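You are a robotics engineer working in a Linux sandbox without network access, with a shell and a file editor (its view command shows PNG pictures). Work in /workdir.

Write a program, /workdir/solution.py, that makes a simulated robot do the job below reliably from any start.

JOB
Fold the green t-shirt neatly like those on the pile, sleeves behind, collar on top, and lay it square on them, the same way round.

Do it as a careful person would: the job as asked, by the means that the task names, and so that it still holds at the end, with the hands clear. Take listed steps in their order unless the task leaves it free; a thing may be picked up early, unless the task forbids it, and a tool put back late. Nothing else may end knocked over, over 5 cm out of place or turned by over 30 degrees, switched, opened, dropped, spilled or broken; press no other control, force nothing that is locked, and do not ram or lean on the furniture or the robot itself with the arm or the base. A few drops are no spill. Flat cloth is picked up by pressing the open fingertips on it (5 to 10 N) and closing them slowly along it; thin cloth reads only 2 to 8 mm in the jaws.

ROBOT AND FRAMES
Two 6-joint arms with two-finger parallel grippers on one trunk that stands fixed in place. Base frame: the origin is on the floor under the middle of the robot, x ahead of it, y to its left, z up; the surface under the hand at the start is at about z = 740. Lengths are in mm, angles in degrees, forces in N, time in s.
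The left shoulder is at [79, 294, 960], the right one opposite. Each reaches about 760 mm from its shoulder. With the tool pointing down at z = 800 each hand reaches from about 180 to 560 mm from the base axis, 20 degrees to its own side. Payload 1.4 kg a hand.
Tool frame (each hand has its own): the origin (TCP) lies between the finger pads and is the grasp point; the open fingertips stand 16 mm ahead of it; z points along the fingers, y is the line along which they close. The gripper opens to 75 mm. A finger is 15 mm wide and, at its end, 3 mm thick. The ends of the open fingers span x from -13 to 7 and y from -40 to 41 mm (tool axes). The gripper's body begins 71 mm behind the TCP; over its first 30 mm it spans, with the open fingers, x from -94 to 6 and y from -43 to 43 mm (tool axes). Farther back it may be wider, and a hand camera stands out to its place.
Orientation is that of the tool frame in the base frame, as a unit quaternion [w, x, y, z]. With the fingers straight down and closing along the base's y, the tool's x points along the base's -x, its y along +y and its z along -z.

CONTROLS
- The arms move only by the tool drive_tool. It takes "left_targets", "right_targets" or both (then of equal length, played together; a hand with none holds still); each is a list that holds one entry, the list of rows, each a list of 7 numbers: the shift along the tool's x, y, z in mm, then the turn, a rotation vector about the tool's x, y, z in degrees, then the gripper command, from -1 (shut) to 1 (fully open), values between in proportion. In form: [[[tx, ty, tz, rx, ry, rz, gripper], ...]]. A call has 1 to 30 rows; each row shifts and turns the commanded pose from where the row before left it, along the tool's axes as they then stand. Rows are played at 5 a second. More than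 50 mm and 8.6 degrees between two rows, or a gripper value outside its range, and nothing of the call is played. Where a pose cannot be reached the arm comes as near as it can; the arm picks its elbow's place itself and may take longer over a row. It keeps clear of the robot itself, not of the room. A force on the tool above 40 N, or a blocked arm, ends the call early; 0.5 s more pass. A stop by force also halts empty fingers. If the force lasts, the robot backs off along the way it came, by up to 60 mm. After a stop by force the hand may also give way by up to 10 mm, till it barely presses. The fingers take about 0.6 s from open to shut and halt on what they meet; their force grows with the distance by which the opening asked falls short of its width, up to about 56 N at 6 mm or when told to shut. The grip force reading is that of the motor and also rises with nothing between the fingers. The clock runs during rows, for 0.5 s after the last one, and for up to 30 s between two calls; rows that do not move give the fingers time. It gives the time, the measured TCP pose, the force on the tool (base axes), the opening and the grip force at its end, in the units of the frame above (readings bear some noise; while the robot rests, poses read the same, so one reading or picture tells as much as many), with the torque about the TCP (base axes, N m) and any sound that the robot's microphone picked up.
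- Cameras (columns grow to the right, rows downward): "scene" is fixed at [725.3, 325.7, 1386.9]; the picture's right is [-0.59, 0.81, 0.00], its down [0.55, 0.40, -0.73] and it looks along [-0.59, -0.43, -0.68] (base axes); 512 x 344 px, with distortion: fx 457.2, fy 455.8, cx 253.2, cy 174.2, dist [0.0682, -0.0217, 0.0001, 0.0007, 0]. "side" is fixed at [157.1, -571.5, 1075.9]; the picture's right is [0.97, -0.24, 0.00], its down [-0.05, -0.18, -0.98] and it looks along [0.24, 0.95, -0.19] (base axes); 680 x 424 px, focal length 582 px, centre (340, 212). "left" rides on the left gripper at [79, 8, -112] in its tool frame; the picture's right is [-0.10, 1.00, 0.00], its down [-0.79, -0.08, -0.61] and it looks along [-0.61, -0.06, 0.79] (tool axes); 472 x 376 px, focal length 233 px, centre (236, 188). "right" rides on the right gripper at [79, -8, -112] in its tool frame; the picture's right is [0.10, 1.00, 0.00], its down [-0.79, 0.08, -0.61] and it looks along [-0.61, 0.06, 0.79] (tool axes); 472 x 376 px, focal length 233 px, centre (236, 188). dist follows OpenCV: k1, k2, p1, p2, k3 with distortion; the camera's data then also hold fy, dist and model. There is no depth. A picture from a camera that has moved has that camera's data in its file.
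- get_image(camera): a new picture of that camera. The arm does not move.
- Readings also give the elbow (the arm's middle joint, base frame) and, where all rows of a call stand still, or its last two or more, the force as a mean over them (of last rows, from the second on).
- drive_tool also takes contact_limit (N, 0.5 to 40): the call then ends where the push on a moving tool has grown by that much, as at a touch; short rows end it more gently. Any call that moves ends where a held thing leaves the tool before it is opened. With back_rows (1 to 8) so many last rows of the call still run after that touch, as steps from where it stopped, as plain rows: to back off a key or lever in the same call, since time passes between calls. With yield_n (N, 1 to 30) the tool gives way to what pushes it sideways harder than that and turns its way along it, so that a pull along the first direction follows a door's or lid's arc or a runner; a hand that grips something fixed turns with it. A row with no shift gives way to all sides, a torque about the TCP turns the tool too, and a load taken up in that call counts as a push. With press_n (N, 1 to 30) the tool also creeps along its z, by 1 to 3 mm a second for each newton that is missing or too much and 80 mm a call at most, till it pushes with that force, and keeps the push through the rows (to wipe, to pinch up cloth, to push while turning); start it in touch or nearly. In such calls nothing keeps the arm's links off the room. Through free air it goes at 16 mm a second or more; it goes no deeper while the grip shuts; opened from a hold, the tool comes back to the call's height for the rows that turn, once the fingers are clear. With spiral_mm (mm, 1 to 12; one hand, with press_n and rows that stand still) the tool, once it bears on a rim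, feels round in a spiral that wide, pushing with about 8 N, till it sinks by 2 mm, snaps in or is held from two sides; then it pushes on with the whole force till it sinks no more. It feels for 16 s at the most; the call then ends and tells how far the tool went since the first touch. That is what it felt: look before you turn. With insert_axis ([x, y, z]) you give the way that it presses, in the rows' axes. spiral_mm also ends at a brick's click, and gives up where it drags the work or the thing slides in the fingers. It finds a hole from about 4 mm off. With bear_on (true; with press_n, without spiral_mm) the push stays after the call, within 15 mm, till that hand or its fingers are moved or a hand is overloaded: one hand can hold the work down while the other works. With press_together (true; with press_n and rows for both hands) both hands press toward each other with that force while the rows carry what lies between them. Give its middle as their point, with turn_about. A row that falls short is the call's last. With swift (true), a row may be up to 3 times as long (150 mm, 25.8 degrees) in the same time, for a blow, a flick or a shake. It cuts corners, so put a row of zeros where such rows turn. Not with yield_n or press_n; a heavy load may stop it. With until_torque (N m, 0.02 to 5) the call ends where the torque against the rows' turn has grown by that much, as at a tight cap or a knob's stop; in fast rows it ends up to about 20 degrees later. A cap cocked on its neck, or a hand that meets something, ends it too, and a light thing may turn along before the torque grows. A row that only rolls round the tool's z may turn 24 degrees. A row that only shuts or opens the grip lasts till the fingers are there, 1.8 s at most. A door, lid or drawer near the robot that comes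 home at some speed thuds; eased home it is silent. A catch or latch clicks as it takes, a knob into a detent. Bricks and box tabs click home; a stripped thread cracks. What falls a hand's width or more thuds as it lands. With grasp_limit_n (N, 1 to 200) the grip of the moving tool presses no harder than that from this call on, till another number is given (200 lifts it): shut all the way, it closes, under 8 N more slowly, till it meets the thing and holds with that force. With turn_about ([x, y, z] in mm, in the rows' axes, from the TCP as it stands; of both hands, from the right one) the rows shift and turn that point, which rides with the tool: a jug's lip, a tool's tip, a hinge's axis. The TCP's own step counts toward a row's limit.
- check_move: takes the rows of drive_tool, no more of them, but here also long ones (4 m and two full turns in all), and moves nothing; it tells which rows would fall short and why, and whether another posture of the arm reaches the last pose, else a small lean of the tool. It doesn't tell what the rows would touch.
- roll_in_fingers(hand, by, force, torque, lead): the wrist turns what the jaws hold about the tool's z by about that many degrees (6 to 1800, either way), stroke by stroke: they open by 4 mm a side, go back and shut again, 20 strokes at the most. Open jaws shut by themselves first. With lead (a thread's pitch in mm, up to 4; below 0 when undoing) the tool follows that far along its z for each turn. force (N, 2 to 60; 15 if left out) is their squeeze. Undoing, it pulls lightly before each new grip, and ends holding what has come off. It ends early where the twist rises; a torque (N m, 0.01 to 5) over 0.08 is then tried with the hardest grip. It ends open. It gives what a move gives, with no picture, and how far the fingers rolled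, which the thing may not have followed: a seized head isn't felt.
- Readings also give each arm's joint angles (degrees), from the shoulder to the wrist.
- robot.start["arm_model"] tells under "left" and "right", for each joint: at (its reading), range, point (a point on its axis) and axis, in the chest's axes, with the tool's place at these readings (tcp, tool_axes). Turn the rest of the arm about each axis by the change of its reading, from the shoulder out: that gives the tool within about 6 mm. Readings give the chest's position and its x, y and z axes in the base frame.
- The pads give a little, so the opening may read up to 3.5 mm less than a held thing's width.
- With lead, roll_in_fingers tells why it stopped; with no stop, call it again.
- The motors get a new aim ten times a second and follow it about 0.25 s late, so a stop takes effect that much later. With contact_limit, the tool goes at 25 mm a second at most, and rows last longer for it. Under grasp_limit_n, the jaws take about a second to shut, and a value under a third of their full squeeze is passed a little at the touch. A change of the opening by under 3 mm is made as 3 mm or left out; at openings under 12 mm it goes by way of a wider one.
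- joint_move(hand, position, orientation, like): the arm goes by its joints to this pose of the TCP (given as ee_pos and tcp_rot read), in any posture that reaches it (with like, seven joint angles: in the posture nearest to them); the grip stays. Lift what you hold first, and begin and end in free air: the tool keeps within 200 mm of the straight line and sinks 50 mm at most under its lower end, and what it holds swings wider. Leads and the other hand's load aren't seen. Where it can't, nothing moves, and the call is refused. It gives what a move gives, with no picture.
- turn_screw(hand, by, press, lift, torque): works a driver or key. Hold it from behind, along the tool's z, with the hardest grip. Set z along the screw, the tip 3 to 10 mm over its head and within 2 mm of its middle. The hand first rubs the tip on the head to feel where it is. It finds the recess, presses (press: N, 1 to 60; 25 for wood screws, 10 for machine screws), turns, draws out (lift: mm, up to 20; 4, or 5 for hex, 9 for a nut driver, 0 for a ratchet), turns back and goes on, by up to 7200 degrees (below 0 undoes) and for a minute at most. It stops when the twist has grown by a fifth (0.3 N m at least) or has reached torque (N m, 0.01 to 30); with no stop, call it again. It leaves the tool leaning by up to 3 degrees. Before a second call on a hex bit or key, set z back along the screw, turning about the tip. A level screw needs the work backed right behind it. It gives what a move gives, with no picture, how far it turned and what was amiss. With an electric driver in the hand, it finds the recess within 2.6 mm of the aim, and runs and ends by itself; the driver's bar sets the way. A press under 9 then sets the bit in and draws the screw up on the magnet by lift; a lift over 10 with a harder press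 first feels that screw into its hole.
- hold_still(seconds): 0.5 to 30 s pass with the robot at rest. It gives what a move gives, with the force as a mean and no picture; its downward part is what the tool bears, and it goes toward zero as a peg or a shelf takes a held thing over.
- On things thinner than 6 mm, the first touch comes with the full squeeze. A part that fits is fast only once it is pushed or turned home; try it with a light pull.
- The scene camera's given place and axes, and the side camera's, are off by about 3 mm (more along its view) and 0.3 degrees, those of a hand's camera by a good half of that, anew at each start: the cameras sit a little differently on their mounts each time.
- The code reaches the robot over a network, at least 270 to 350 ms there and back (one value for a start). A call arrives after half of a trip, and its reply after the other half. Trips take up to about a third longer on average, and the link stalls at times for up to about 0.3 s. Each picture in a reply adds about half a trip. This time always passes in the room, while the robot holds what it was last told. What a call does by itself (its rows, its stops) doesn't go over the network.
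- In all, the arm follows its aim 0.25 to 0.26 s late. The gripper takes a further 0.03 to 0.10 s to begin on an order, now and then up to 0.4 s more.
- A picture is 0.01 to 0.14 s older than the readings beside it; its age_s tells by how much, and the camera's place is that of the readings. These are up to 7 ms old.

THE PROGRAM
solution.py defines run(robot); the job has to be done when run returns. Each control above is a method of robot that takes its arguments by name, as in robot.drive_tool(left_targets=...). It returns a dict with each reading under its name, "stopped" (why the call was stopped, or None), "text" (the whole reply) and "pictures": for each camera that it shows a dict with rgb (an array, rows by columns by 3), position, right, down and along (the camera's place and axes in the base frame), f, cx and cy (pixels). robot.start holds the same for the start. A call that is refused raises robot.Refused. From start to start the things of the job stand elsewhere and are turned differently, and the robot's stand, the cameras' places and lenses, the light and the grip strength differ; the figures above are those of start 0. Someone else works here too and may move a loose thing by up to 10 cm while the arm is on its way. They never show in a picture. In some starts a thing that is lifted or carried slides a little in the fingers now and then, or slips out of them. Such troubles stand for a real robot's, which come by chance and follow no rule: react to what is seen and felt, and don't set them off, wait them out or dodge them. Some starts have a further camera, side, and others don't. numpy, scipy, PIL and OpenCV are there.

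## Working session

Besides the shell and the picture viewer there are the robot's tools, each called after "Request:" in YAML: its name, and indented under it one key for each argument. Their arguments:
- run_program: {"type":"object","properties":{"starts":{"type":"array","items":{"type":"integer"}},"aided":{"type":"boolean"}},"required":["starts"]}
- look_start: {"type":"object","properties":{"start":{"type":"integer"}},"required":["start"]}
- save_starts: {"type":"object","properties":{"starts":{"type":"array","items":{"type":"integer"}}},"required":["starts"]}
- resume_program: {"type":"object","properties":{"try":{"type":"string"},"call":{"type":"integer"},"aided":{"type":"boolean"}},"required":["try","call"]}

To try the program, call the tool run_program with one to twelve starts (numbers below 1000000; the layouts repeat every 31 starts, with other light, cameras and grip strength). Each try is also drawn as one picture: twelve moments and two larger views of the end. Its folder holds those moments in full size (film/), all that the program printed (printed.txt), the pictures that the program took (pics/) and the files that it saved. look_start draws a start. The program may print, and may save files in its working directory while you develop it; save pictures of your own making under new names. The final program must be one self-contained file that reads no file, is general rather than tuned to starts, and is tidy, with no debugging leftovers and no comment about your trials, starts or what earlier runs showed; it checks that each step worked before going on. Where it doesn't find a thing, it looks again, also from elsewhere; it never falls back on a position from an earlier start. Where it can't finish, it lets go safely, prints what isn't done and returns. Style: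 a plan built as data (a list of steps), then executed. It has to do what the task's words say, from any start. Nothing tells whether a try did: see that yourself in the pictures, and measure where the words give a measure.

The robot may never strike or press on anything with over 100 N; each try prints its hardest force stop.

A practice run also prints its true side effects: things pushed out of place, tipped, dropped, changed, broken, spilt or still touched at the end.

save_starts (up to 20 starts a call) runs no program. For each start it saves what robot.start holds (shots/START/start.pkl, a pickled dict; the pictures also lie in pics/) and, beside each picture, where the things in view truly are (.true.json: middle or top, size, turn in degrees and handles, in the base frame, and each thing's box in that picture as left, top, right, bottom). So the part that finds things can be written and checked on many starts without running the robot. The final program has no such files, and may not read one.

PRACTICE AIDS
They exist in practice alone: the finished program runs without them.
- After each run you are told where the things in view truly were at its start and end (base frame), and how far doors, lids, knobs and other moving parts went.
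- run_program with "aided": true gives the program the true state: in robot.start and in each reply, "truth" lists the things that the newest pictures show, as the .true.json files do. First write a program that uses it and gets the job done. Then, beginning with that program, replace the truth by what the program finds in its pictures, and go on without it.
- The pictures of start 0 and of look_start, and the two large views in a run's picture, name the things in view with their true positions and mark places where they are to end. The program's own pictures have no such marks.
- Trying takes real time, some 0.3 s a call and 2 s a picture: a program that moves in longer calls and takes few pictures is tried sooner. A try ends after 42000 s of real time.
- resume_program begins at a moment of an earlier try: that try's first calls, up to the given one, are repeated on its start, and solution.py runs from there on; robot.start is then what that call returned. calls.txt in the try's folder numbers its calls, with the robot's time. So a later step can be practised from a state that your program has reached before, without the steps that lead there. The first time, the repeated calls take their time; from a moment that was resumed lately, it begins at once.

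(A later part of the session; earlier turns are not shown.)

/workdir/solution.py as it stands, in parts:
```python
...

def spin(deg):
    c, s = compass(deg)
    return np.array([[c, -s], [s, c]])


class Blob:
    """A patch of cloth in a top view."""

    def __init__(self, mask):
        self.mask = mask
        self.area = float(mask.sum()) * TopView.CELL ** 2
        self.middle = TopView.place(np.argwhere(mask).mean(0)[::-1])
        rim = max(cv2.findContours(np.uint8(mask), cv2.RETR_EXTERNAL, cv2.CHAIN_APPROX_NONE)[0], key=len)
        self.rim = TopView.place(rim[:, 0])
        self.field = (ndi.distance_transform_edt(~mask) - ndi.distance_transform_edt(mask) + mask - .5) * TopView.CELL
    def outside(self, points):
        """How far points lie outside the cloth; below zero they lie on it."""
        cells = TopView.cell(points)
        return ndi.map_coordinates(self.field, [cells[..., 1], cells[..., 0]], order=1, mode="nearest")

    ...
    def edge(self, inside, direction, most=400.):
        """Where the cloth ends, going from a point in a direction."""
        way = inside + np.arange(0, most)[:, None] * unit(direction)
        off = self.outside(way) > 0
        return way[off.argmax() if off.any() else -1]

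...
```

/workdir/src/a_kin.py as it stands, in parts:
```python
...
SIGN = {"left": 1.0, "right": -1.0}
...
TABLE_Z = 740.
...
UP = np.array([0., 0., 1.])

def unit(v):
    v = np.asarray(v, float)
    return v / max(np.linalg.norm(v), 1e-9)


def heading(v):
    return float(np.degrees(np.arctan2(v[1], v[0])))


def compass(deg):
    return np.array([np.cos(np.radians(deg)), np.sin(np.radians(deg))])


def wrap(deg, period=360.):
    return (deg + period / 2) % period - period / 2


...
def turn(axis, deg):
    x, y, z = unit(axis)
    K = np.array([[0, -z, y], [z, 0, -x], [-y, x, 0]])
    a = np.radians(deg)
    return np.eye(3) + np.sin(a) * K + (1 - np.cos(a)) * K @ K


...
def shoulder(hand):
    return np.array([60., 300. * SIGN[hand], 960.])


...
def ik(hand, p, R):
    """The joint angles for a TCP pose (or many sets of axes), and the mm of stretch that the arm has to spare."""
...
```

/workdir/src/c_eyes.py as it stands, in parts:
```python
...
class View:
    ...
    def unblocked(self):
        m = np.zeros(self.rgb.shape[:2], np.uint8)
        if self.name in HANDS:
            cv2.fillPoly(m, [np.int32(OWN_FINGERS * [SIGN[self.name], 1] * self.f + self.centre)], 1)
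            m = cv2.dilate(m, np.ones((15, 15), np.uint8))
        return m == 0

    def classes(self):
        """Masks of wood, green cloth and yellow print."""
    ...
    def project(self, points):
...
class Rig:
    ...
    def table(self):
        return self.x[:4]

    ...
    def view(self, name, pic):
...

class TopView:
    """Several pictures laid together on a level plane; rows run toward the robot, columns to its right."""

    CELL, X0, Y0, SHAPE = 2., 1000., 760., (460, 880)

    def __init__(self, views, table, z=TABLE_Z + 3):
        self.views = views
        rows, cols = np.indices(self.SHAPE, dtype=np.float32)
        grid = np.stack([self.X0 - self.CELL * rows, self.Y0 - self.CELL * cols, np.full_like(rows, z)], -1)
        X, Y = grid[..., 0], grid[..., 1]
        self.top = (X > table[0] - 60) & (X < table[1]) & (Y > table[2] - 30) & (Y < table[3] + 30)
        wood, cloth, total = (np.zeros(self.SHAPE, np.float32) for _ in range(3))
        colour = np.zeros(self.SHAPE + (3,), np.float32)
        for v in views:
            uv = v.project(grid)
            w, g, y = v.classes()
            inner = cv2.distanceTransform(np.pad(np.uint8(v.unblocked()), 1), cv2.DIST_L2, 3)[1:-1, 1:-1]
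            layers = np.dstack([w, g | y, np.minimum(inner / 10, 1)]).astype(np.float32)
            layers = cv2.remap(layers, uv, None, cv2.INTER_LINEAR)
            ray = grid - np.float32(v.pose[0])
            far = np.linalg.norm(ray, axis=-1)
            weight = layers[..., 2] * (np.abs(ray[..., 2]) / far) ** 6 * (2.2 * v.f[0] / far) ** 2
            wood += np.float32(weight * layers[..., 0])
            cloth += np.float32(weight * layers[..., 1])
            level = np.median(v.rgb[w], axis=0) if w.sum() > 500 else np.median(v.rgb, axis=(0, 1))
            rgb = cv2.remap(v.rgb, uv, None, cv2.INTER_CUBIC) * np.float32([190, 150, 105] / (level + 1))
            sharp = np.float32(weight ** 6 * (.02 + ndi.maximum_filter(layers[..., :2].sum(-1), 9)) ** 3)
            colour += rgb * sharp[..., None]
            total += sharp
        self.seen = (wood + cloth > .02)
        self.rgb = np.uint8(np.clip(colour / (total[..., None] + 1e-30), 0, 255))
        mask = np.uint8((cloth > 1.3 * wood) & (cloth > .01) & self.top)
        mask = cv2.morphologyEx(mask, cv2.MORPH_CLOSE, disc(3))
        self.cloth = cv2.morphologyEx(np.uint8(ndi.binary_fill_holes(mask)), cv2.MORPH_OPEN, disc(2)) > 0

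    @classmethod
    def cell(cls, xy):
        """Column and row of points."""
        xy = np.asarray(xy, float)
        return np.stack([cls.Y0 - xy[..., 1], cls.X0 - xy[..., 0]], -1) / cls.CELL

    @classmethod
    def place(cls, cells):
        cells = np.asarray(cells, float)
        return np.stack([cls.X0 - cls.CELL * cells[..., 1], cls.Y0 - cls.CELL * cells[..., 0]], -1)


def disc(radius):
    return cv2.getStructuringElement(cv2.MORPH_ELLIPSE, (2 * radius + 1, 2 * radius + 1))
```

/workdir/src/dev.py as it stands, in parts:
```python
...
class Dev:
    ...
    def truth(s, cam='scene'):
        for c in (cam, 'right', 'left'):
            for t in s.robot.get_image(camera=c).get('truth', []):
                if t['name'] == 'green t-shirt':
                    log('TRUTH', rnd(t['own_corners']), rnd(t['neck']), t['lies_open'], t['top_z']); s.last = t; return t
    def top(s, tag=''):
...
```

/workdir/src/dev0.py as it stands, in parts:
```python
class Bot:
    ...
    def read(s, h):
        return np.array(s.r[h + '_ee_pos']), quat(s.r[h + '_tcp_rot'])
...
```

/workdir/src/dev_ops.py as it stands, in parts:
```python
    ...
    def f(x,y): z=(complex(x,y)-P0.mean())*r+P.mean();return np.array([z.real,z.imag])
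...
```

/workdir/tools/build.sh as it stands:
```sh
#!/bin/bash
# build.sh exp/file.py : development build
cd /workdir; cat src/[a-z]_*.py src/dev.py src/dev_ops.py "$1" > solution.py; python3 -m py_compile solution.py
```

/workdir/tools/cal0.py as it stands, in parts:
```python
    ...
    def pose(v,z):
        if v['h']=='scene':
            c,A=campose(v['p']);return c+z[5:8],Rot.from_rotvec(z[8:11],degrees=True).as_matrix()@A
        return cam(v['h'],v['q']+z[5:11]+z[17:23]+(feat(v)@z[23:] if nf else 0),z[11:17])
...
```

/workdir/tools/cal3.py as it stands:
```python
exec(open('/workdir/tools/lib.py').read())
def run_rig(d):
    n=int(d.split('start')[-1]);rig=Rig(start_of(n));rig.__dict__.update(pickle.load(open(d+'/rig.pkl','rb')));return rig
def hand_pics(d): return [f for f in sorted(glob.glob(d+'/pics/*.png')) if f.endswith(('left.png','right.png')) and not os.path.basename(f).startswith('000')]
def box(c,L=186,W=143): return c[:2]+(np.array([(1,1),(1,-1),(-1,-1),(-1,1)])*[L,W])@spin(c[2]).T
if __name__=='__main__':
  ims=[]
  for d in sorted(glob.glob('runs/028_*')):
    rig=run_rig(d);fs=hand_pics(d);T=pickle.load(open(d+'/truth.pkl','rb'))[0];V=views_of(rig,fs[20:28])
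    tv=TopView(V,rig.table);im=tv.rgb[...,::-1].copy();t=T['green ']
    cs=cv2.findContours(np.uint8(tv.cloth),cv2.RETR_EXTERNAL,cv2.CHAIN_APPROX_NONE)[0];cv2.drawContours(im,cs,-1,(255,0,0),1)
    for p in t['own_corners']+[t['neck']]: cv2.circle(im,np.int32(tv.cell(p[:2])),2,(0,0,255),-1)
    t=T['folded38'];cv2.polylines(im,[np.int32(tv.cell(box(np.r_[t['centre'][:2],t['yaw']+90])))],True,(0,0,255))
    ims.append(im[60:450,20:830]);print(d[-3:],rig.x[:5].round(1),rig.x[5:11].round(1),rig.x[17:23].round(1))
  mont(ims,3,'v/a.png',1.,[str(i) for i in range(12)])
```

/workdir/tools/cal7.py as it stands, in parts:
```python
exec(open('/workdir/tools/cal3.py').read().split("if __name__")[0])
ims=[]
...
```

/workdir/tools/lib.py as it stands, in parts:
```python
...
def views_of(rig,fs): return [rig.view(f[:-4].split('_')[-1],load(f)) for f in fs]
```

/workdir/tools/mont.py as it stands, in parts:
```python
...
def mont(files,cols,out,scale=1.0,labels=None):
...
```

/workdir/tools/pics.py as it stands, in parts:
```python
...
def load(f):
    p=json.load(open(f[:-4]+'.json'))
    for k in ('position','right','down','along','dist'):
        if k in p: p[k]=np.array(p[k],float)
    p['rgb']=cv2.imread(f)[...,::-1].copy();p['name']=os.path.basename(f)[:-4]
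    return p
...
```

```bash
cd /workdir; mkdir -p old; cp -r src old/src_v1; cp tools/dry.py old/dry_v1.py; cp tools/build.sh old/; git init -q . 2>/dev/null; rm -rf .git
python3 - <<'E'
import re
s=open('src/c_eyes.py').read()
a=s.index('class TopView');b=s.index('    @classmethod\n    def cell')
s=s[:a]+'''class TopView:
    """Several pictures laid together on a level plane; rows run toward the robot, columns to its right."""

    CELL, X0, Y0, SHAPE = 2., 960., 760., (430, 830)

    def __init__(self, views, table, z=TABLE_Z + 3):
        rows, cols = np.indices(self.SHAPE, dtype=np.float32)
        grid = np.stack([self.X0 - self.CELL * rows, self.Y0 - self.CELL * cols, np.full_like(rows, z)], -1)
        X, Y = grid[..., 0], grid[..., 1]
        self.table = (X > table[0] - 10) & (X < table[1]) & (Y > table[2] - 30) & (Y < table[3] + 10)
        votes = np.zeros(self.SHAPE + (3,), np.float32)
        for v in views:
            inner = cv2.distanceTransform(np.pad(np.uint8(v.unblocked()), 1), cv2.DIST_L2, 3)[1:-1, 1:-1]
            layers = np.dstack([*v.classes(), np.minimum(inner / 10, 1)]).astype(np.float32)
            layers = cv2.remap(layers, v.project(grid), None, cv2.INTER_LINEAR)
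            ray = grid - np.float32(v.pose[0])
            far = np.linalg.norm(ray, axis=-1)
            weight = layers[..., 3] * (np.abs(ray[..., 2]) / far) ** 6 * (2.2 * v.f[0] / far) ** 2
            votes += np.float32(weight[..., None] * layers[..., :3])
        wood, cloth = votes[..., 0], votes[..., 1] + votes[..., 2]
        self.seen = wood + cloth > .02
        mask = np.uint8((cloth > 1.3 * wood) & (cloth > .01) & self.table)
        mask = cv2.morphologyEx(mask, cv2.MORPH_CLOSE, disc(3))
        self.cloth = cv2.morphologyEx(np.uint8(ndi.binary_fill_holes(mask)), cv2.MORPH_OPEN, disc(2)) > 0
        self.print = (votes[..., 2] > .4 * (wood + cloth)) & ndi.binary_erosion(self.cloth, iterations=3)

'''+s[b:]
s=s.replace('''def disc(radius):''','''def disc(radius):''')
open('src/c_eyes.py','w').write(s)

s=open('src/a_kin.py').read()
s=s.replace('''def wrap(deg''','''def spin(deg):
    c, s = compass(deg)
    return np.array([[c, -s], [s, c]])


def wrap(deg''')
s=s.replace('''def unit(v):''','''class Trouble(Exception):
    """A step has gone wrong; the text says how."""


def unit(v):''')
s+='''

def skeleton(hand, p, R):
    """Points along the arm, from the shoulder to the TCP."""
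    q = ik(hand, p, R)[0]
    a2, a3, a4 = np.radians(np.cumsum(q[1:4]))
    links = np.array([(20, 0, 0), (264 * np.sin(a2), 0, 264 * np.cos(a2)), (-60 * np.cos(a3), 0, 60 * np.sin(a3)),
                      (245 * np.sin(a3), 0, 245 * np.cos(a3)), (74 * np.sin(a4), 0, 74 * np.cos(a4))])
    joints = shoulder(hand) + np.cumsum(links, 0) @ turn(UP, -SIGN[hand] * q[0]).T
    joints = np.vstack([joints, p + R @ [-44, 0, -80], p])
    return np.linspace(joints[:-1], joints[1:], 6).reshape(-1, 3)


def apart(left, right):
    """How near the two arms come to each other in these poses."""
    return float(np.linalg.norm(skeleton("left", *left)[:, None] - skeleton("right", *right), axis=-1).min())


def reach(hand, xy):
    return float(np.linalg.norm(np.asarray(xy, float)[:2] - shoulder(hand)[:2]))
'''
open('src/a_kin.py','w').write(s)
E
cat > src/e_cloth.py <<'E'


# ---------------------------------------------------------------- finding the shirts

SHIRT_WIDTH, SHIRT_LENGTH = 480., 679.      # a flat t-shirt, from the hem to the collar's peaks
NECK = 148.                                 # between the collar's peaks


class Frame:
    """A place and a heading on the table; its own coordinates run ahead and to the left."""

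    def __init__(self, origin, deg):
        self.origin, self.heading = np.array(origin, float), float(deg)

    def at(self, ahead, left=0.):
        return self.origin + spin(self.heading) @ [ahead, left]

    def local(self, points):
        return (points - self.origin) @ spin(self.heading)

    def box(self, length, width):
        return np.array([self.at(a * length / 2, b * width / 2) for a, b in ((1, 1), (1, -1), (-1, -1), (-1, 1))])


class Blob:
    """A patch of cloth in a top view."""

    def __init__(self, mask):
        self.mask = mask
        self.points = TopView.place(np.argwhere(mask)[:, ::-1])
        self.area = len(self.points) * TopView.CELL ** 2
        self.middle = self.points.mean(0)
        rim = max(cv2.findContours(np.uint8(mask), cv2.RETR_EXTERNAL, cv2.CHAIN_APPROX_NONE)[0], key=len)
        self.rim = TopView.place(rim[:, 0])
        self.field = (ndi.distance_transform_edt(~mask) - ndi.distance_transform_edt(mask) + mask - .5) * TopView.CELL

    def outside(self, points):
        """How far points lie outside the cloth; below zero they lie on it."""
        cells = TopView.cell(points)
        return ndi.map_coordinates(self.field, [cells[..., 1], cells[..., 0]], order=1, mode="nearest")

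    def extreme(self, deg, near=None, within=1e9):
        """The rim's farthest point toward a heading, if asked only among those near a place."""
        rim = self.rim if near is None else self.rim[np.linalg.norm(self.rim - near, axis=1) < within]
        if len(rim) == 0:
            raise Trouble("the cloth is not where it was expected")
        far = rim @ compass(deg)
        return rim[far > far.max() - 1.5].mean(0)

    def long_axis(self):
        return heading(np.linalg.eigh(np.cov(self.points.T))[1][:, 1])


def patches(mask):
    """The patches of a mask that are large enough to be a shirt, the largest first."""
    label, count = ndi.label(mask)
    sizes = np.bincount(label.ravel(), minlength=count + 1)[1:] * TopView.CELL ** 2
    return [Blob(label == i + 1) for i in np.argsort(-sizes) if sizes[i] > 15000]


def footprint(corners):
    return cv2.fillPoly(np.zeros(TopView.SHAPE, np.uint8), [np.int32(np.round(TopView.cell(corners)))], 1) > 0


class Heap:
    """A dropped shirt: it tapers to a tip, and at its broad end a shoulder and a corner of the hem show."""

    def __init__(self, blob):
        def breadth(deg):
            ahead = blob.points @ compass(deg)
            return np.sum(ahead > ahead.max() - 110)

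        pointed = min((blob.long_axis(), blob.long_axis() + 180), key=breadth)
        self.tip = blob.extreme(pointed)
        self.axis = heading(blob.middle - self.tip)
        self.shoulder_out, self.hem_out = self.axis - 52, self.axis + 70
        self.shoulder = blob.extreme(self.shoulder_out, blob.middle + 190 * compass(self.axis - 25), 110)
        self.hem = blob.extreme(self.hem_out, blob.middle + 145 * compass(self.axis + 58), 45)


class Body(Frame):
    """A spread shirt with its collar to the robot's right, measured from the near corner of its hem:
    ahead runs toward the collar, left away from the robot."""

    def __init__(self, blob):
        seam, hem = np.arange(20., 380, 12), np.arange(20., 200, 12)
        points = np.vstack([np.c_[seam, 0 * seam], np.c_[0 * hem, hem]])
        normals = np.array([(0., -1.)] * len(seam) + [(-1., 0.)] * len(hem))

        def misses(origins, deg):
            p, n = origins[..., None, :] + points @ spin(deg).T, normals @ spin(deg).T
            return np.maximum(np.abs(blob.outside(p + 7 * n) - 7), np.abs(blob.outside(p - 7 * n) + 7))

        grid = np.stack(np.meshgrid(np.arange(-3, 4.), np.arange(-3, 4.)), -1).reshape(-1, 2)
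        origins, turns = blob.rim[::4], np.arange(-122, -57, 4.)
        for step in (10, 6, 3, 1.5, .7):
            costs = np.array([(1 - 1 / (1 + (misses(origins, deg) / (6 + step)) ** 2)).mean(-1) for deg in turns])
            i, j = np.unravel_index(costs.argmin(), costs.shape)
            super().__init__(origins[j], turns[i])
            origins, turns = self.origin + .6 * step * grid, self.heading + step * np.arange(-3, 4) / 10
        self.fit = float(np.mean(misses(self.origin, self.heading) < 10))

    def collar_peak(self, blob):
        """The rim's farthest point toward the collar, on the near half of the shirt."""
        rim = self.local(blob.rim)
        rim = rim[(rim[:, 1] > 70) & (rim[:, 1] < SHIRT_WIDTH / 2 - 10)]
        if len(rim) == 0:
            raise Trouble("the collar is not in sight")
        return self.at(*rim[rim[:, 0] > rim[:, 0].max() - 1.5].mean(0))

    def on_shoulder(self, blob, distance, inset):
        """The point this far down the near shoulder from the collar's peak, a little inside its edge."""
        peak = self.collar_peak(blob)
        rim = blob.rim[self.local(blob.rim)[:, 1] < self.local(peak)[1] - distance / 2]
        rim = rim[np.abs(np.linalg.norm(rim - peak, axis=1) - distance) < 4]
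        if len(rim) == 0:
            raise Trouble("the near shoulder is not in sight")
        return rim.mean(0) - inset * compass(self.heading)


class Oblong(Frame):
    """A folded shirt, or a pile of them: its middle, the heading of its collar, and its measures."""

    def __init__(self, blob, collar):
        super().__init__(blob.middle, collar)
        for band in (30, 10, 5):
            rim = self.local(blob.rim)
            back, front = rim[:, 0].min(), rim[:, 0].max()
            flank = rim[(rim[:, 0] > back + 45) & (rim[:, 0] < front - 65)]
            self.sides = [self.line(flank[flank[:, 1] * sign > 0], band) for sign in (1, -1)]
            slope, offset = np.mean(self.sides, axis=0)
            rear = rim[(np.abs(rim[:, 1] - offset) < 90) & (rim[:, 0] < 0)]
            back = np.median(rear[:, 0]) if len(rear) else back
            self.origin, self.heading = self.at((back + front) / 2, offset), self.heading + np.degrees(np.arctan(slope))
        self.rim = rim = self.local(blob.rim)
        self.peaks = np.array([self.foremost(*sorted((30 * sign, 120 * sign))) for sign in (1, -1)])
        self.length = float(self.peaks[:, 0].mean() + (front - back) / 2)
        self.back, self.width = float(back - front) / 2, float(self.sides[0][1] - self.sides[1][1])
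        self.neck = float(self.peaks[:, 1].mean())
        self.dip = float(self.peaks[:, 0].mean() - self.foremost(self.neck - 12, self.neck + 12)[0])
        self.fill = blob.area / (self.length * self.width)

    @staticmethod
    def line(points, band):
        if len(points) < 20:
            raise Trouble("the folded shirt has no straight sides")
        fit = np.polyfit(*points.T, 1)
        for _ in range(4):
            fit = np.polyfit(*points.T, 1, w=1 / np.hypot(1, (np.polyval(fit, points[:, 0]) - points[:, 1]) / band))
        return fit

    def foremost(self, right, left):
        rim = self.rim[(self.rim[:, 1] > right) & (self.rim[:, 1] < left)]
        if len(rim) == 0:
            raise Trouble("the folded shirt shows no collar")
        return rim[rim[:, 0] > rim[:, 0].max() - 1.5].mean(0)

    def edges(self, ahead):
        """How far to the left its left and its right edge lie, this far from its back end."""
        across = self.rim[np.abs(self.rim[:, 0] - self.back - ahead) < 10, 1]
        if not (np.any(across > 0) and np.any(across < 0)):
            raise Trouble("the folded shirt is shorter than it should be")
        return float(np.median(across[across > 0])), float(np.median(across[across < 0]))


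def find_pile(top, near=None):
    """The neatest oblong in a top view, or the one nearest to a place; cloth that touches it is cut away."""
    found = []
    for core in patches(cv2.morphologyEx(np.uint8(top.cloth), cv2.MORPH_OPEN, disc(35)) > 0):
        (col, row), (a, b), deg = cv2.minAreaRect(np.float32(TopView.cell(core.rim)))
        frame = Frame(TopView.place((col, row)), -90 - deg + (90 if b > a else 0))
        if core.area > .85 * a * b * TopView.CELL ** 2:
            box = frame.box(max(a, b) * TopView.CELL + 50, min(a, b) * TopView.CELL + 14)
            blob = patches(top.cloth & footprint(box))[0]
            found.append(max((Oblong(blob, wrap(frame.heading + flip)) for flip in (0, 180)), key=lambda o: o.dip))
    if near is not None:
        found = [o for o in found if np.linalg.norm(o.origin - near) < 220]
    if not found:
        raise Trouble("the pile is not in sight")
    return max(found, key=lambda o: o.fill if near is None else -np.linalg.norm(o.origin - near))
E
mkdir -p /tmp/x; mv src/dev.py src/dev0.py src/dev1.py src/dev_ops.py src/kin.py /tmp/x/ ; ls src old/src_v1
cat > tools/t1.py <<'E'
exec(open('/workdir/tools/cal3.py').read().split("if __name__")[0])
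exec(open('/workdir/tools/paint.py').read())
ims=[]
for d in sorted(glob.glob(sys.argv[1])):
    rig=run_rig(d);fs=hand_pics(d);T=pickle.load(open(d+'/truth.pkl','rb'))[0];V=views_of(rig,fs[20:28]);t0=time.time()
    hi=TopView(V,rig.table,779);t1=time.time();p=find_pile(hi);t2=time.time();tv=TopView(V,rig.table);b=patches(tv.cloth&~footprint(p.box(p.length+40,p.width+30)))[0];H=Heap(b)
    im=paint(V);t=T['folded38']
    for q in (H.tip,H.shoulder,H.hem,b.middle,*[p.at(*k) for k in p.peaks]): cv2.circle(im,np.int32(tv.cell(q)),3,(0,0,255),-1)
    cv2.polylines(im,[np.int32(tv.cell(p.box(p.length,p.width)))],True,(255,0,0));ims.append(im[60:420,120:800])
    print(d[-3:],'%.1f %.1f'%(t1-t0,t2-t1),'err',(p.origin-t['centre'][:2]).round(),round(p.heading-t['yaw']-90,1),'L W',round(p.length),round(p.width),'neck %.0f dip %.0f fill %.2f'%(p.neck,p.dip,p.fill),'axis',round(H.axis))
mont(ims,3,'v/a.png',1.,[str(i) for i in range(len(ims))])
E
cat > tools/paint.py <<'E'
def paint(views,z=TABLE_Z+3):
    T=TopView;rows,cols=np.indices(T.SHAPE,dtype=np.float32);grid=np.stack([T.X0-T.CELL*rows,T.Y0-T.CELL*cols,np.full_like(rows,z)],-1)
    colour=np.zeros(T.SHAPE+(3,),np.float32);total=np.zeros(T.SHAPE,np.float32)
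    for v in views:
        uv=v.project(grid);w,g,y=v.classes();inner=cv2.distanceTransform(np.pad(np.uint8(v.unblocked()),1),cv2.DIST_L2,3)[1:-1,1:-1]
        L=cv2.remap(np.dstack([w|g|y,np.minimum(inner/10,1)]).astype(np.float32),uv,None,cv2.INTER_LINEAR)
        ray=grid-np.float32(v.pose[0]);far=np.linalg.norm(ray,axis=-1);weight=L[...,1]*(np.abs(ray[...,2])/far)**6*(2.2*v.f[0]/far)**2
        level=np.median(v.rgb[w],axis=0) if w.sum()>500 else np.median(v.rgb,axis=(0,1))
        rgb=cv2.remap(v.rgb,uv,None,cv2.INTER_CUBIC)*np.float32([190,150,105]/(level+1))
        sharp=np.float32(weight**6*(.02+ndi.maximum_filter(L[...,0],9))**3);colour+=rgb*sharp[...,None];total+=sharp
    return np.ascontiguousarray(np.uint8(np.clip(colour/(total[...,None]+1e-30),0,255))[...,::-1])
E
python3 tools/t1.py 'runs/028_*'
```

```text
old/src_v1:
a_kin.py
c_eyes.py
d_arms.py
dev.py
dev0.py
dev1.py
dev_ops.py
e_cloth.py
kin.py

src:
a_kin.py
c_eyes.py
d_arms.py
e_cloth.py
310 0.2 0.1 err [-15.  -5.] -0.3 L W 347 276 neck 4 dip 13 fill 0.97 axis 76
311 0.2 0.1 err [-13.   3.] -1.1 L W 347 276 neck 6 dip 9 fill 0.97 axis 99
312 0.2 0.1 err [-21.  -1.] -1.8 L W 341 282 neck 3 dip 11 fill 0.98 axis 108
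313 0.2 0.1 err [-32.  -4.] -1.0 L W 350 275 neck 7 dip 13 fill 0.97 axis 94
314 0.2 0.1 err [-6.  8.] -0.8 L W 345 271 neck 7 dip 12 fill 0.97 axis 73
315 0.2 0.1 err [-28.   8.] 0.5 L W 347 279 neck 3 dip 11 fill 0.97 axis 79
316 0.2 0.1 err [-16.   7.] -3.4 L W 345 276 neck 9 dip 11 fill 0.96 axis 87
317 0.2 0.1 err [-12.   5.] -0.9 L W 348 275 neck 7 dip 12 fill 0.97 axis 98
318 0.2 0.1 err [-15.  10.] -3.0 L W 346 271 neck 13 dip 11 fill 0.96 axis 114
319 0.2 0.1 err [-19.  -6.] -1.3 L W 351 275 neck 6 dip 11 fill 0.96 axis 91
320 0.2 0.1 err [-21.   5.] -0.7 L W 350 277 neck 6 dip 12 fill 0.97 axis 67Traceback (most recent call last):
  File "/workdir/tools/t1.py", line 6, in <module>
    hi=TopView(V,rig.table,779);t1=time.time();p=find_pile(hi);t2=time.time();tv=TopView(V,rig.table);b=patches(tv.cloth&~footprint(p.box(p.length+40,p.width+30)))[0];H=Heap(b)
                                                 ~~~~~~~~~^^^^
  File "/workdir/src/e_cloth.py", line 179, in find_pile
    raise Trouble("the pile is not in sight")
Trouble: the pile is not in sight
```

View /workdir/v/a.png

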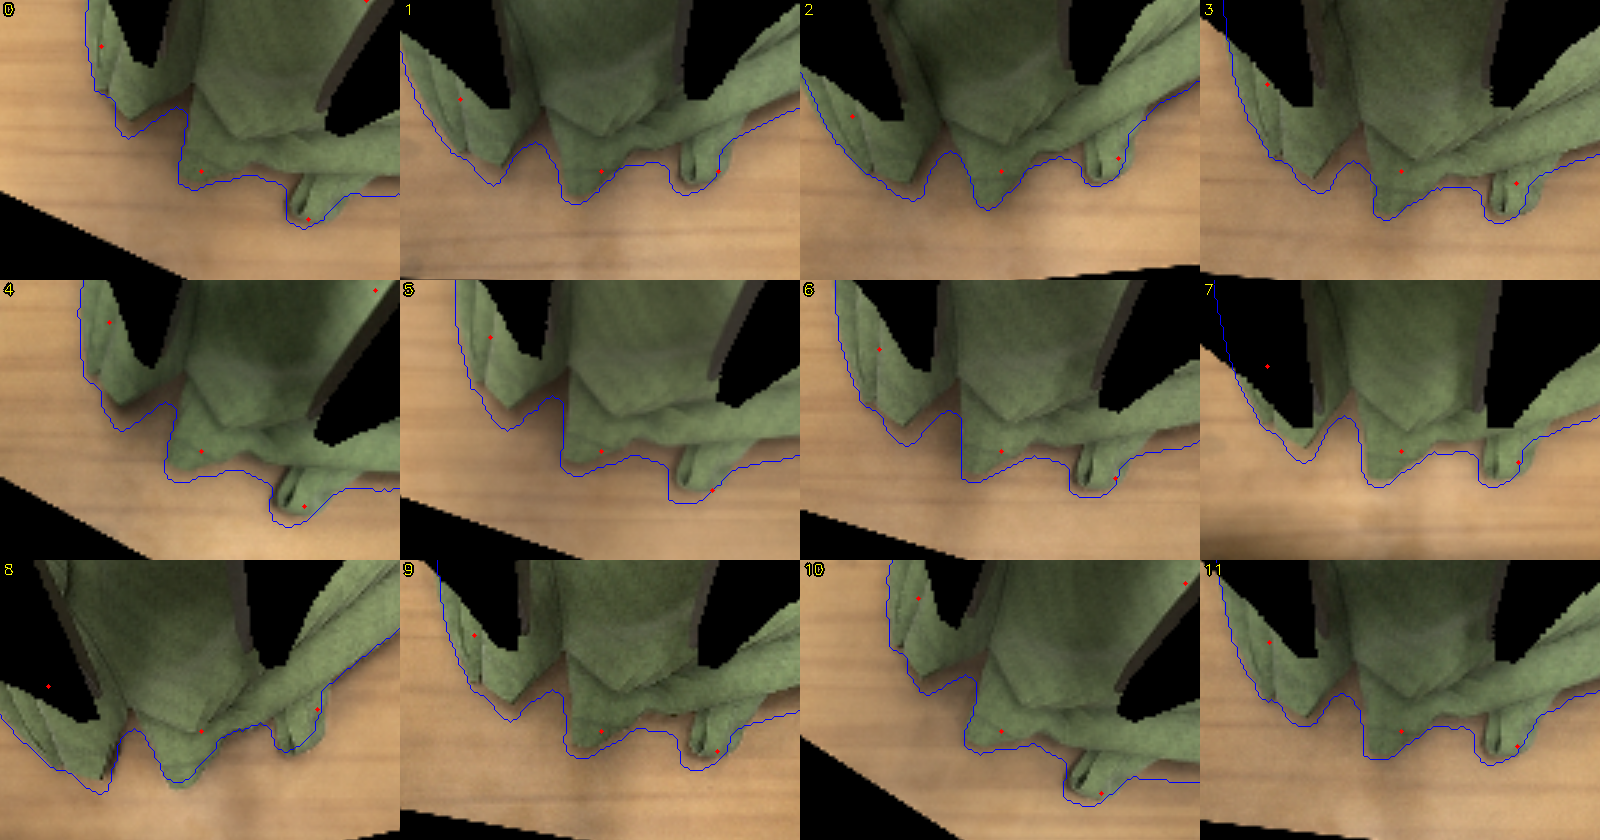

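```bash
cd /workdir && ls && ls src tools exp old old/src_v1 && wc -l src/* && cat src/a_kin.py
```

```text
__pycache__
exp
old
pics
runs
shots
solution.py
src
start0
tools
v
exp:
e1.py
e10.py
e11.py
e12.py
e13.py
e14.py
e15.py
e16.py
e17.py
e18.py
e19.py
e2.py
e3.py
e4.py
e5.py
e6.py
e7.py
e8.py
e9.py

old:
build.sh
dry_v1.py
src_v1

old/src_v1:
a_kin.py
c_eyes.py
d_arms.py
dev.py
dev0.py
dev1.py
dev_ops.py
e_cloth.py
kin.py

src:
a_kin.py
c_eyes.py
d_arms.py
e_cloth.py

tools:
build.sh
cal0.py
cal1.py
cal2.py
cal3.py
cal4.py
cal5.py
cal6.py
cal7.py
cover.py
dry.py
kin0.py
lib.py
looks.py
mont.py
paint.py
pics.py
t1.py
tops.py
zoom.py
  124 src/a_kin.py
  240 src/c_eyes.py
  178 src/d_arms.py
  180 src/e_cloth.py
  722 total
import numpy as np
import cv2
from scipy import ndimage as ndi
from scipy.spatial.transform import Rotation as Rot

# ---------------------------------------------------------------- the robot's geometry

HANDS = ("left", "right")
SIGN = {"left": 1.0, "right": -1.0}
LOW = np.array([-148., -88., 2., -88., 2., -118.])
HIGH = np.array([173., 118., 175., 88., 178., 118.])
WRIST_TO_TCP = np.array([44., 0., 166.3])
TIP = 16.                        # the fingertips stand this far ahead of the TCP
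TABLE_Z = 740.
STAND = (170., 800., 430.)       # the robot's own stand: front, underside, half width
UP = np.array([0., 0., 1.])


class Trouble(Exception):
    """A step has gone wrong; the text says how."""


def unit(v):
    v = np.asarray(v, float)
    return v / max(np.linalg.norm(v), 1e-9)


def heading(v):
    return float(np.degrees(np.arctan2(v[1], v[0])))


def compass(deg):
    return np.array([np.cos(np.radians(deg)), np.sin(np.radians(deg))])


def spin(deg):
    c, s = compass(deg)
    return np.array([[c, -s], [s, c]])


def wrap(deg, period=360.):
    return (deg + period / 2) % period - period / 2


def quat(q):
    return Rot.from_quat([q[1], q[2], q[3], q[0]]).as_matrix()


def turn(axis, deg):
    x, y, z = unit(axis)
    K = np.array([[0, -z, y], [z, 0, -x], [-y, x, 0]])
    a = np.radians(deg)
    return np.eye(3) + np.sin(a) * K + (1 - np.cos(a)) * K @ K


def rotvec(R):
    return Rot.from_matrix(R).as_rotvec(degrees=True)


def tool(yaw=0., lean=0., toward=None):
    """Fingers down, turned by yaw about the vertical, then with the tips leant toward a heading."""
    c, s = compass(yaw if toward is None else toward)
    return turn([s, -c, 0], lean) @ turn(UP, yaw) @ np.diag([-1., 1., -1.])


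def shoulder(hand):
    return np.array([60., 300. * SIGN[hand], 960.])


def fk(hand, q):
    s = SIGN[hand]
    a2, a3, a4 = np.radians(np.cumsum(q[1:4]))
    r = 20 + 264 * np.sin(a2) + 245 * np.sin(a3) - 60 * np.cos(a3) + 74 * np.sin(a4)
    h = 264 * np.cos(a2) + 245 * np.cos(a3) + 60 * np.sin(a3) + 74 * np.cos(a4)
    Z = turn(UP, -s * q[0])
    R = Z @ turn([0, 1, 0], np.degrees(a4)) @ turn([1, 0, 0], -s * (q[4] - 90)) @ turn(UP, -s * q[5])
    return shoulder(hand) + Z @ [r, 0, h] + R @ WRIST_TO_TCP, R


def ik(hand, p, R):
    """The joint angles for a TCP pose (or many sets of axes), and the mm of stretch that the arm has to spare."""
    s = SIGN[hand]
    w = np.asarray(p, float) - R @ WRIST_TO_TCP - shoulder(hand)
    az = np.arctan2(w[..., 1], w[..., 0])
    c, n = np.cos(az)[..., None], np.sin(az)[..., None]
    rad, lat, up = c * R[..., 0, :] + n * R[..., 1, :], c * R[..., 1, :] - n * R[..., 0, :], R[..., 2, :]
    a4 = (np.arctan2(rad[..., 2], up[..., 2]) + np.pi / 2) % (2 * np.pi) - np.pi / 2
    x0 = np.cos(a4)[..., None] * rad - np.sin(a4)[..., None] * up
    q5 = np.pi / 2 + s * np.arcsin(np.clip(lat[..., 2], -1, 1))
    q6 = -s * np.arctan2(-x0[..., 1], x0[..., 0])
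    r, h = np.hypot(w[..., 0], w[..., 1]) - 20 - 74 * np.sin(a4), w[..., 2] - 74 * np.cos(a4)
    d, l1, l2 = np.hypot(r, h), 264., np.hypot(245., 60.)
    e = np.arccos(np.clip((d * d - l1 * l1 - l2 * l2) / (2 * l1 * l2), -1, 1))
    q2 = np.arctan2(r, h) - np.arctan2(l2 * np.sin(e), l1 + l2 * np.cos(e))
    q3 = e + np.arctan2(60., 245.)
    return np.degrees(np.stack([-s * az, q2, q3, a4 - q2 - q3, q5, q6], -1)), l1 + l2 - d


def sag(hand, q):
    """What gravity adds to the joint readings: the shoulder gives, and the wrist's play is taken up."""
    a2, a3, a4 = np.radians(np.cumsum(q[1:4]))
    out = (264 * np.sin(a2) * 2.7 + (245 * np.sin(a3) - 60 * np.cos(a3)) * 2.1) / 1000
    side = -np.sin(np.radians(q[4] - 90)) * np.cos(a4)
    return np.array([0, .42 * out, 0, .25 * np.tanh(6 * np.sin(a4)), -.33 * np.tanh(5 * side), 0])


def skeleton(hand, p, R):
    """Points along the arm, from the shoulder to the TCP."""
    q = ik(hand, p, R)[0]
    a2, a3, a4 = np.radians(np.cumsum(q[1:4]))
    links = np.array([(20, 0, 0), (264 * np.sin(a2), 0, 264 * np.cos(a2)), (-60 * np.cos(a3), 0, 60 * np.sin(a3)),
                      (245 * np.sin(a3), 0, 245 * np.cos(a3)), (74 * np.sin(a4), 0, 74 * np.cos(a4))])
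    joints = shoulder(hand) + np.cumsum(links, 0) @ turn(UP, -SIGN[hand] * q[0]).T
    joints = np.vstack([joints, p + R @ [-44, 0, -80], p])
    return np.linspace(joints[:-1], joints[1:], 6).reshape(-1, 3)


def apart(left, right):
    """How near the two arms come to each other in these poses."""
    return float(np.linalg.norm(skeleton("left", *left)[:, None] - skeleton("right", *right), axis=-1).min())


def reach(hand, xy):
    return float(np.linalg.norm(np.asarray(xy, float)[:2] - shoulder(hand)[:2]))
```

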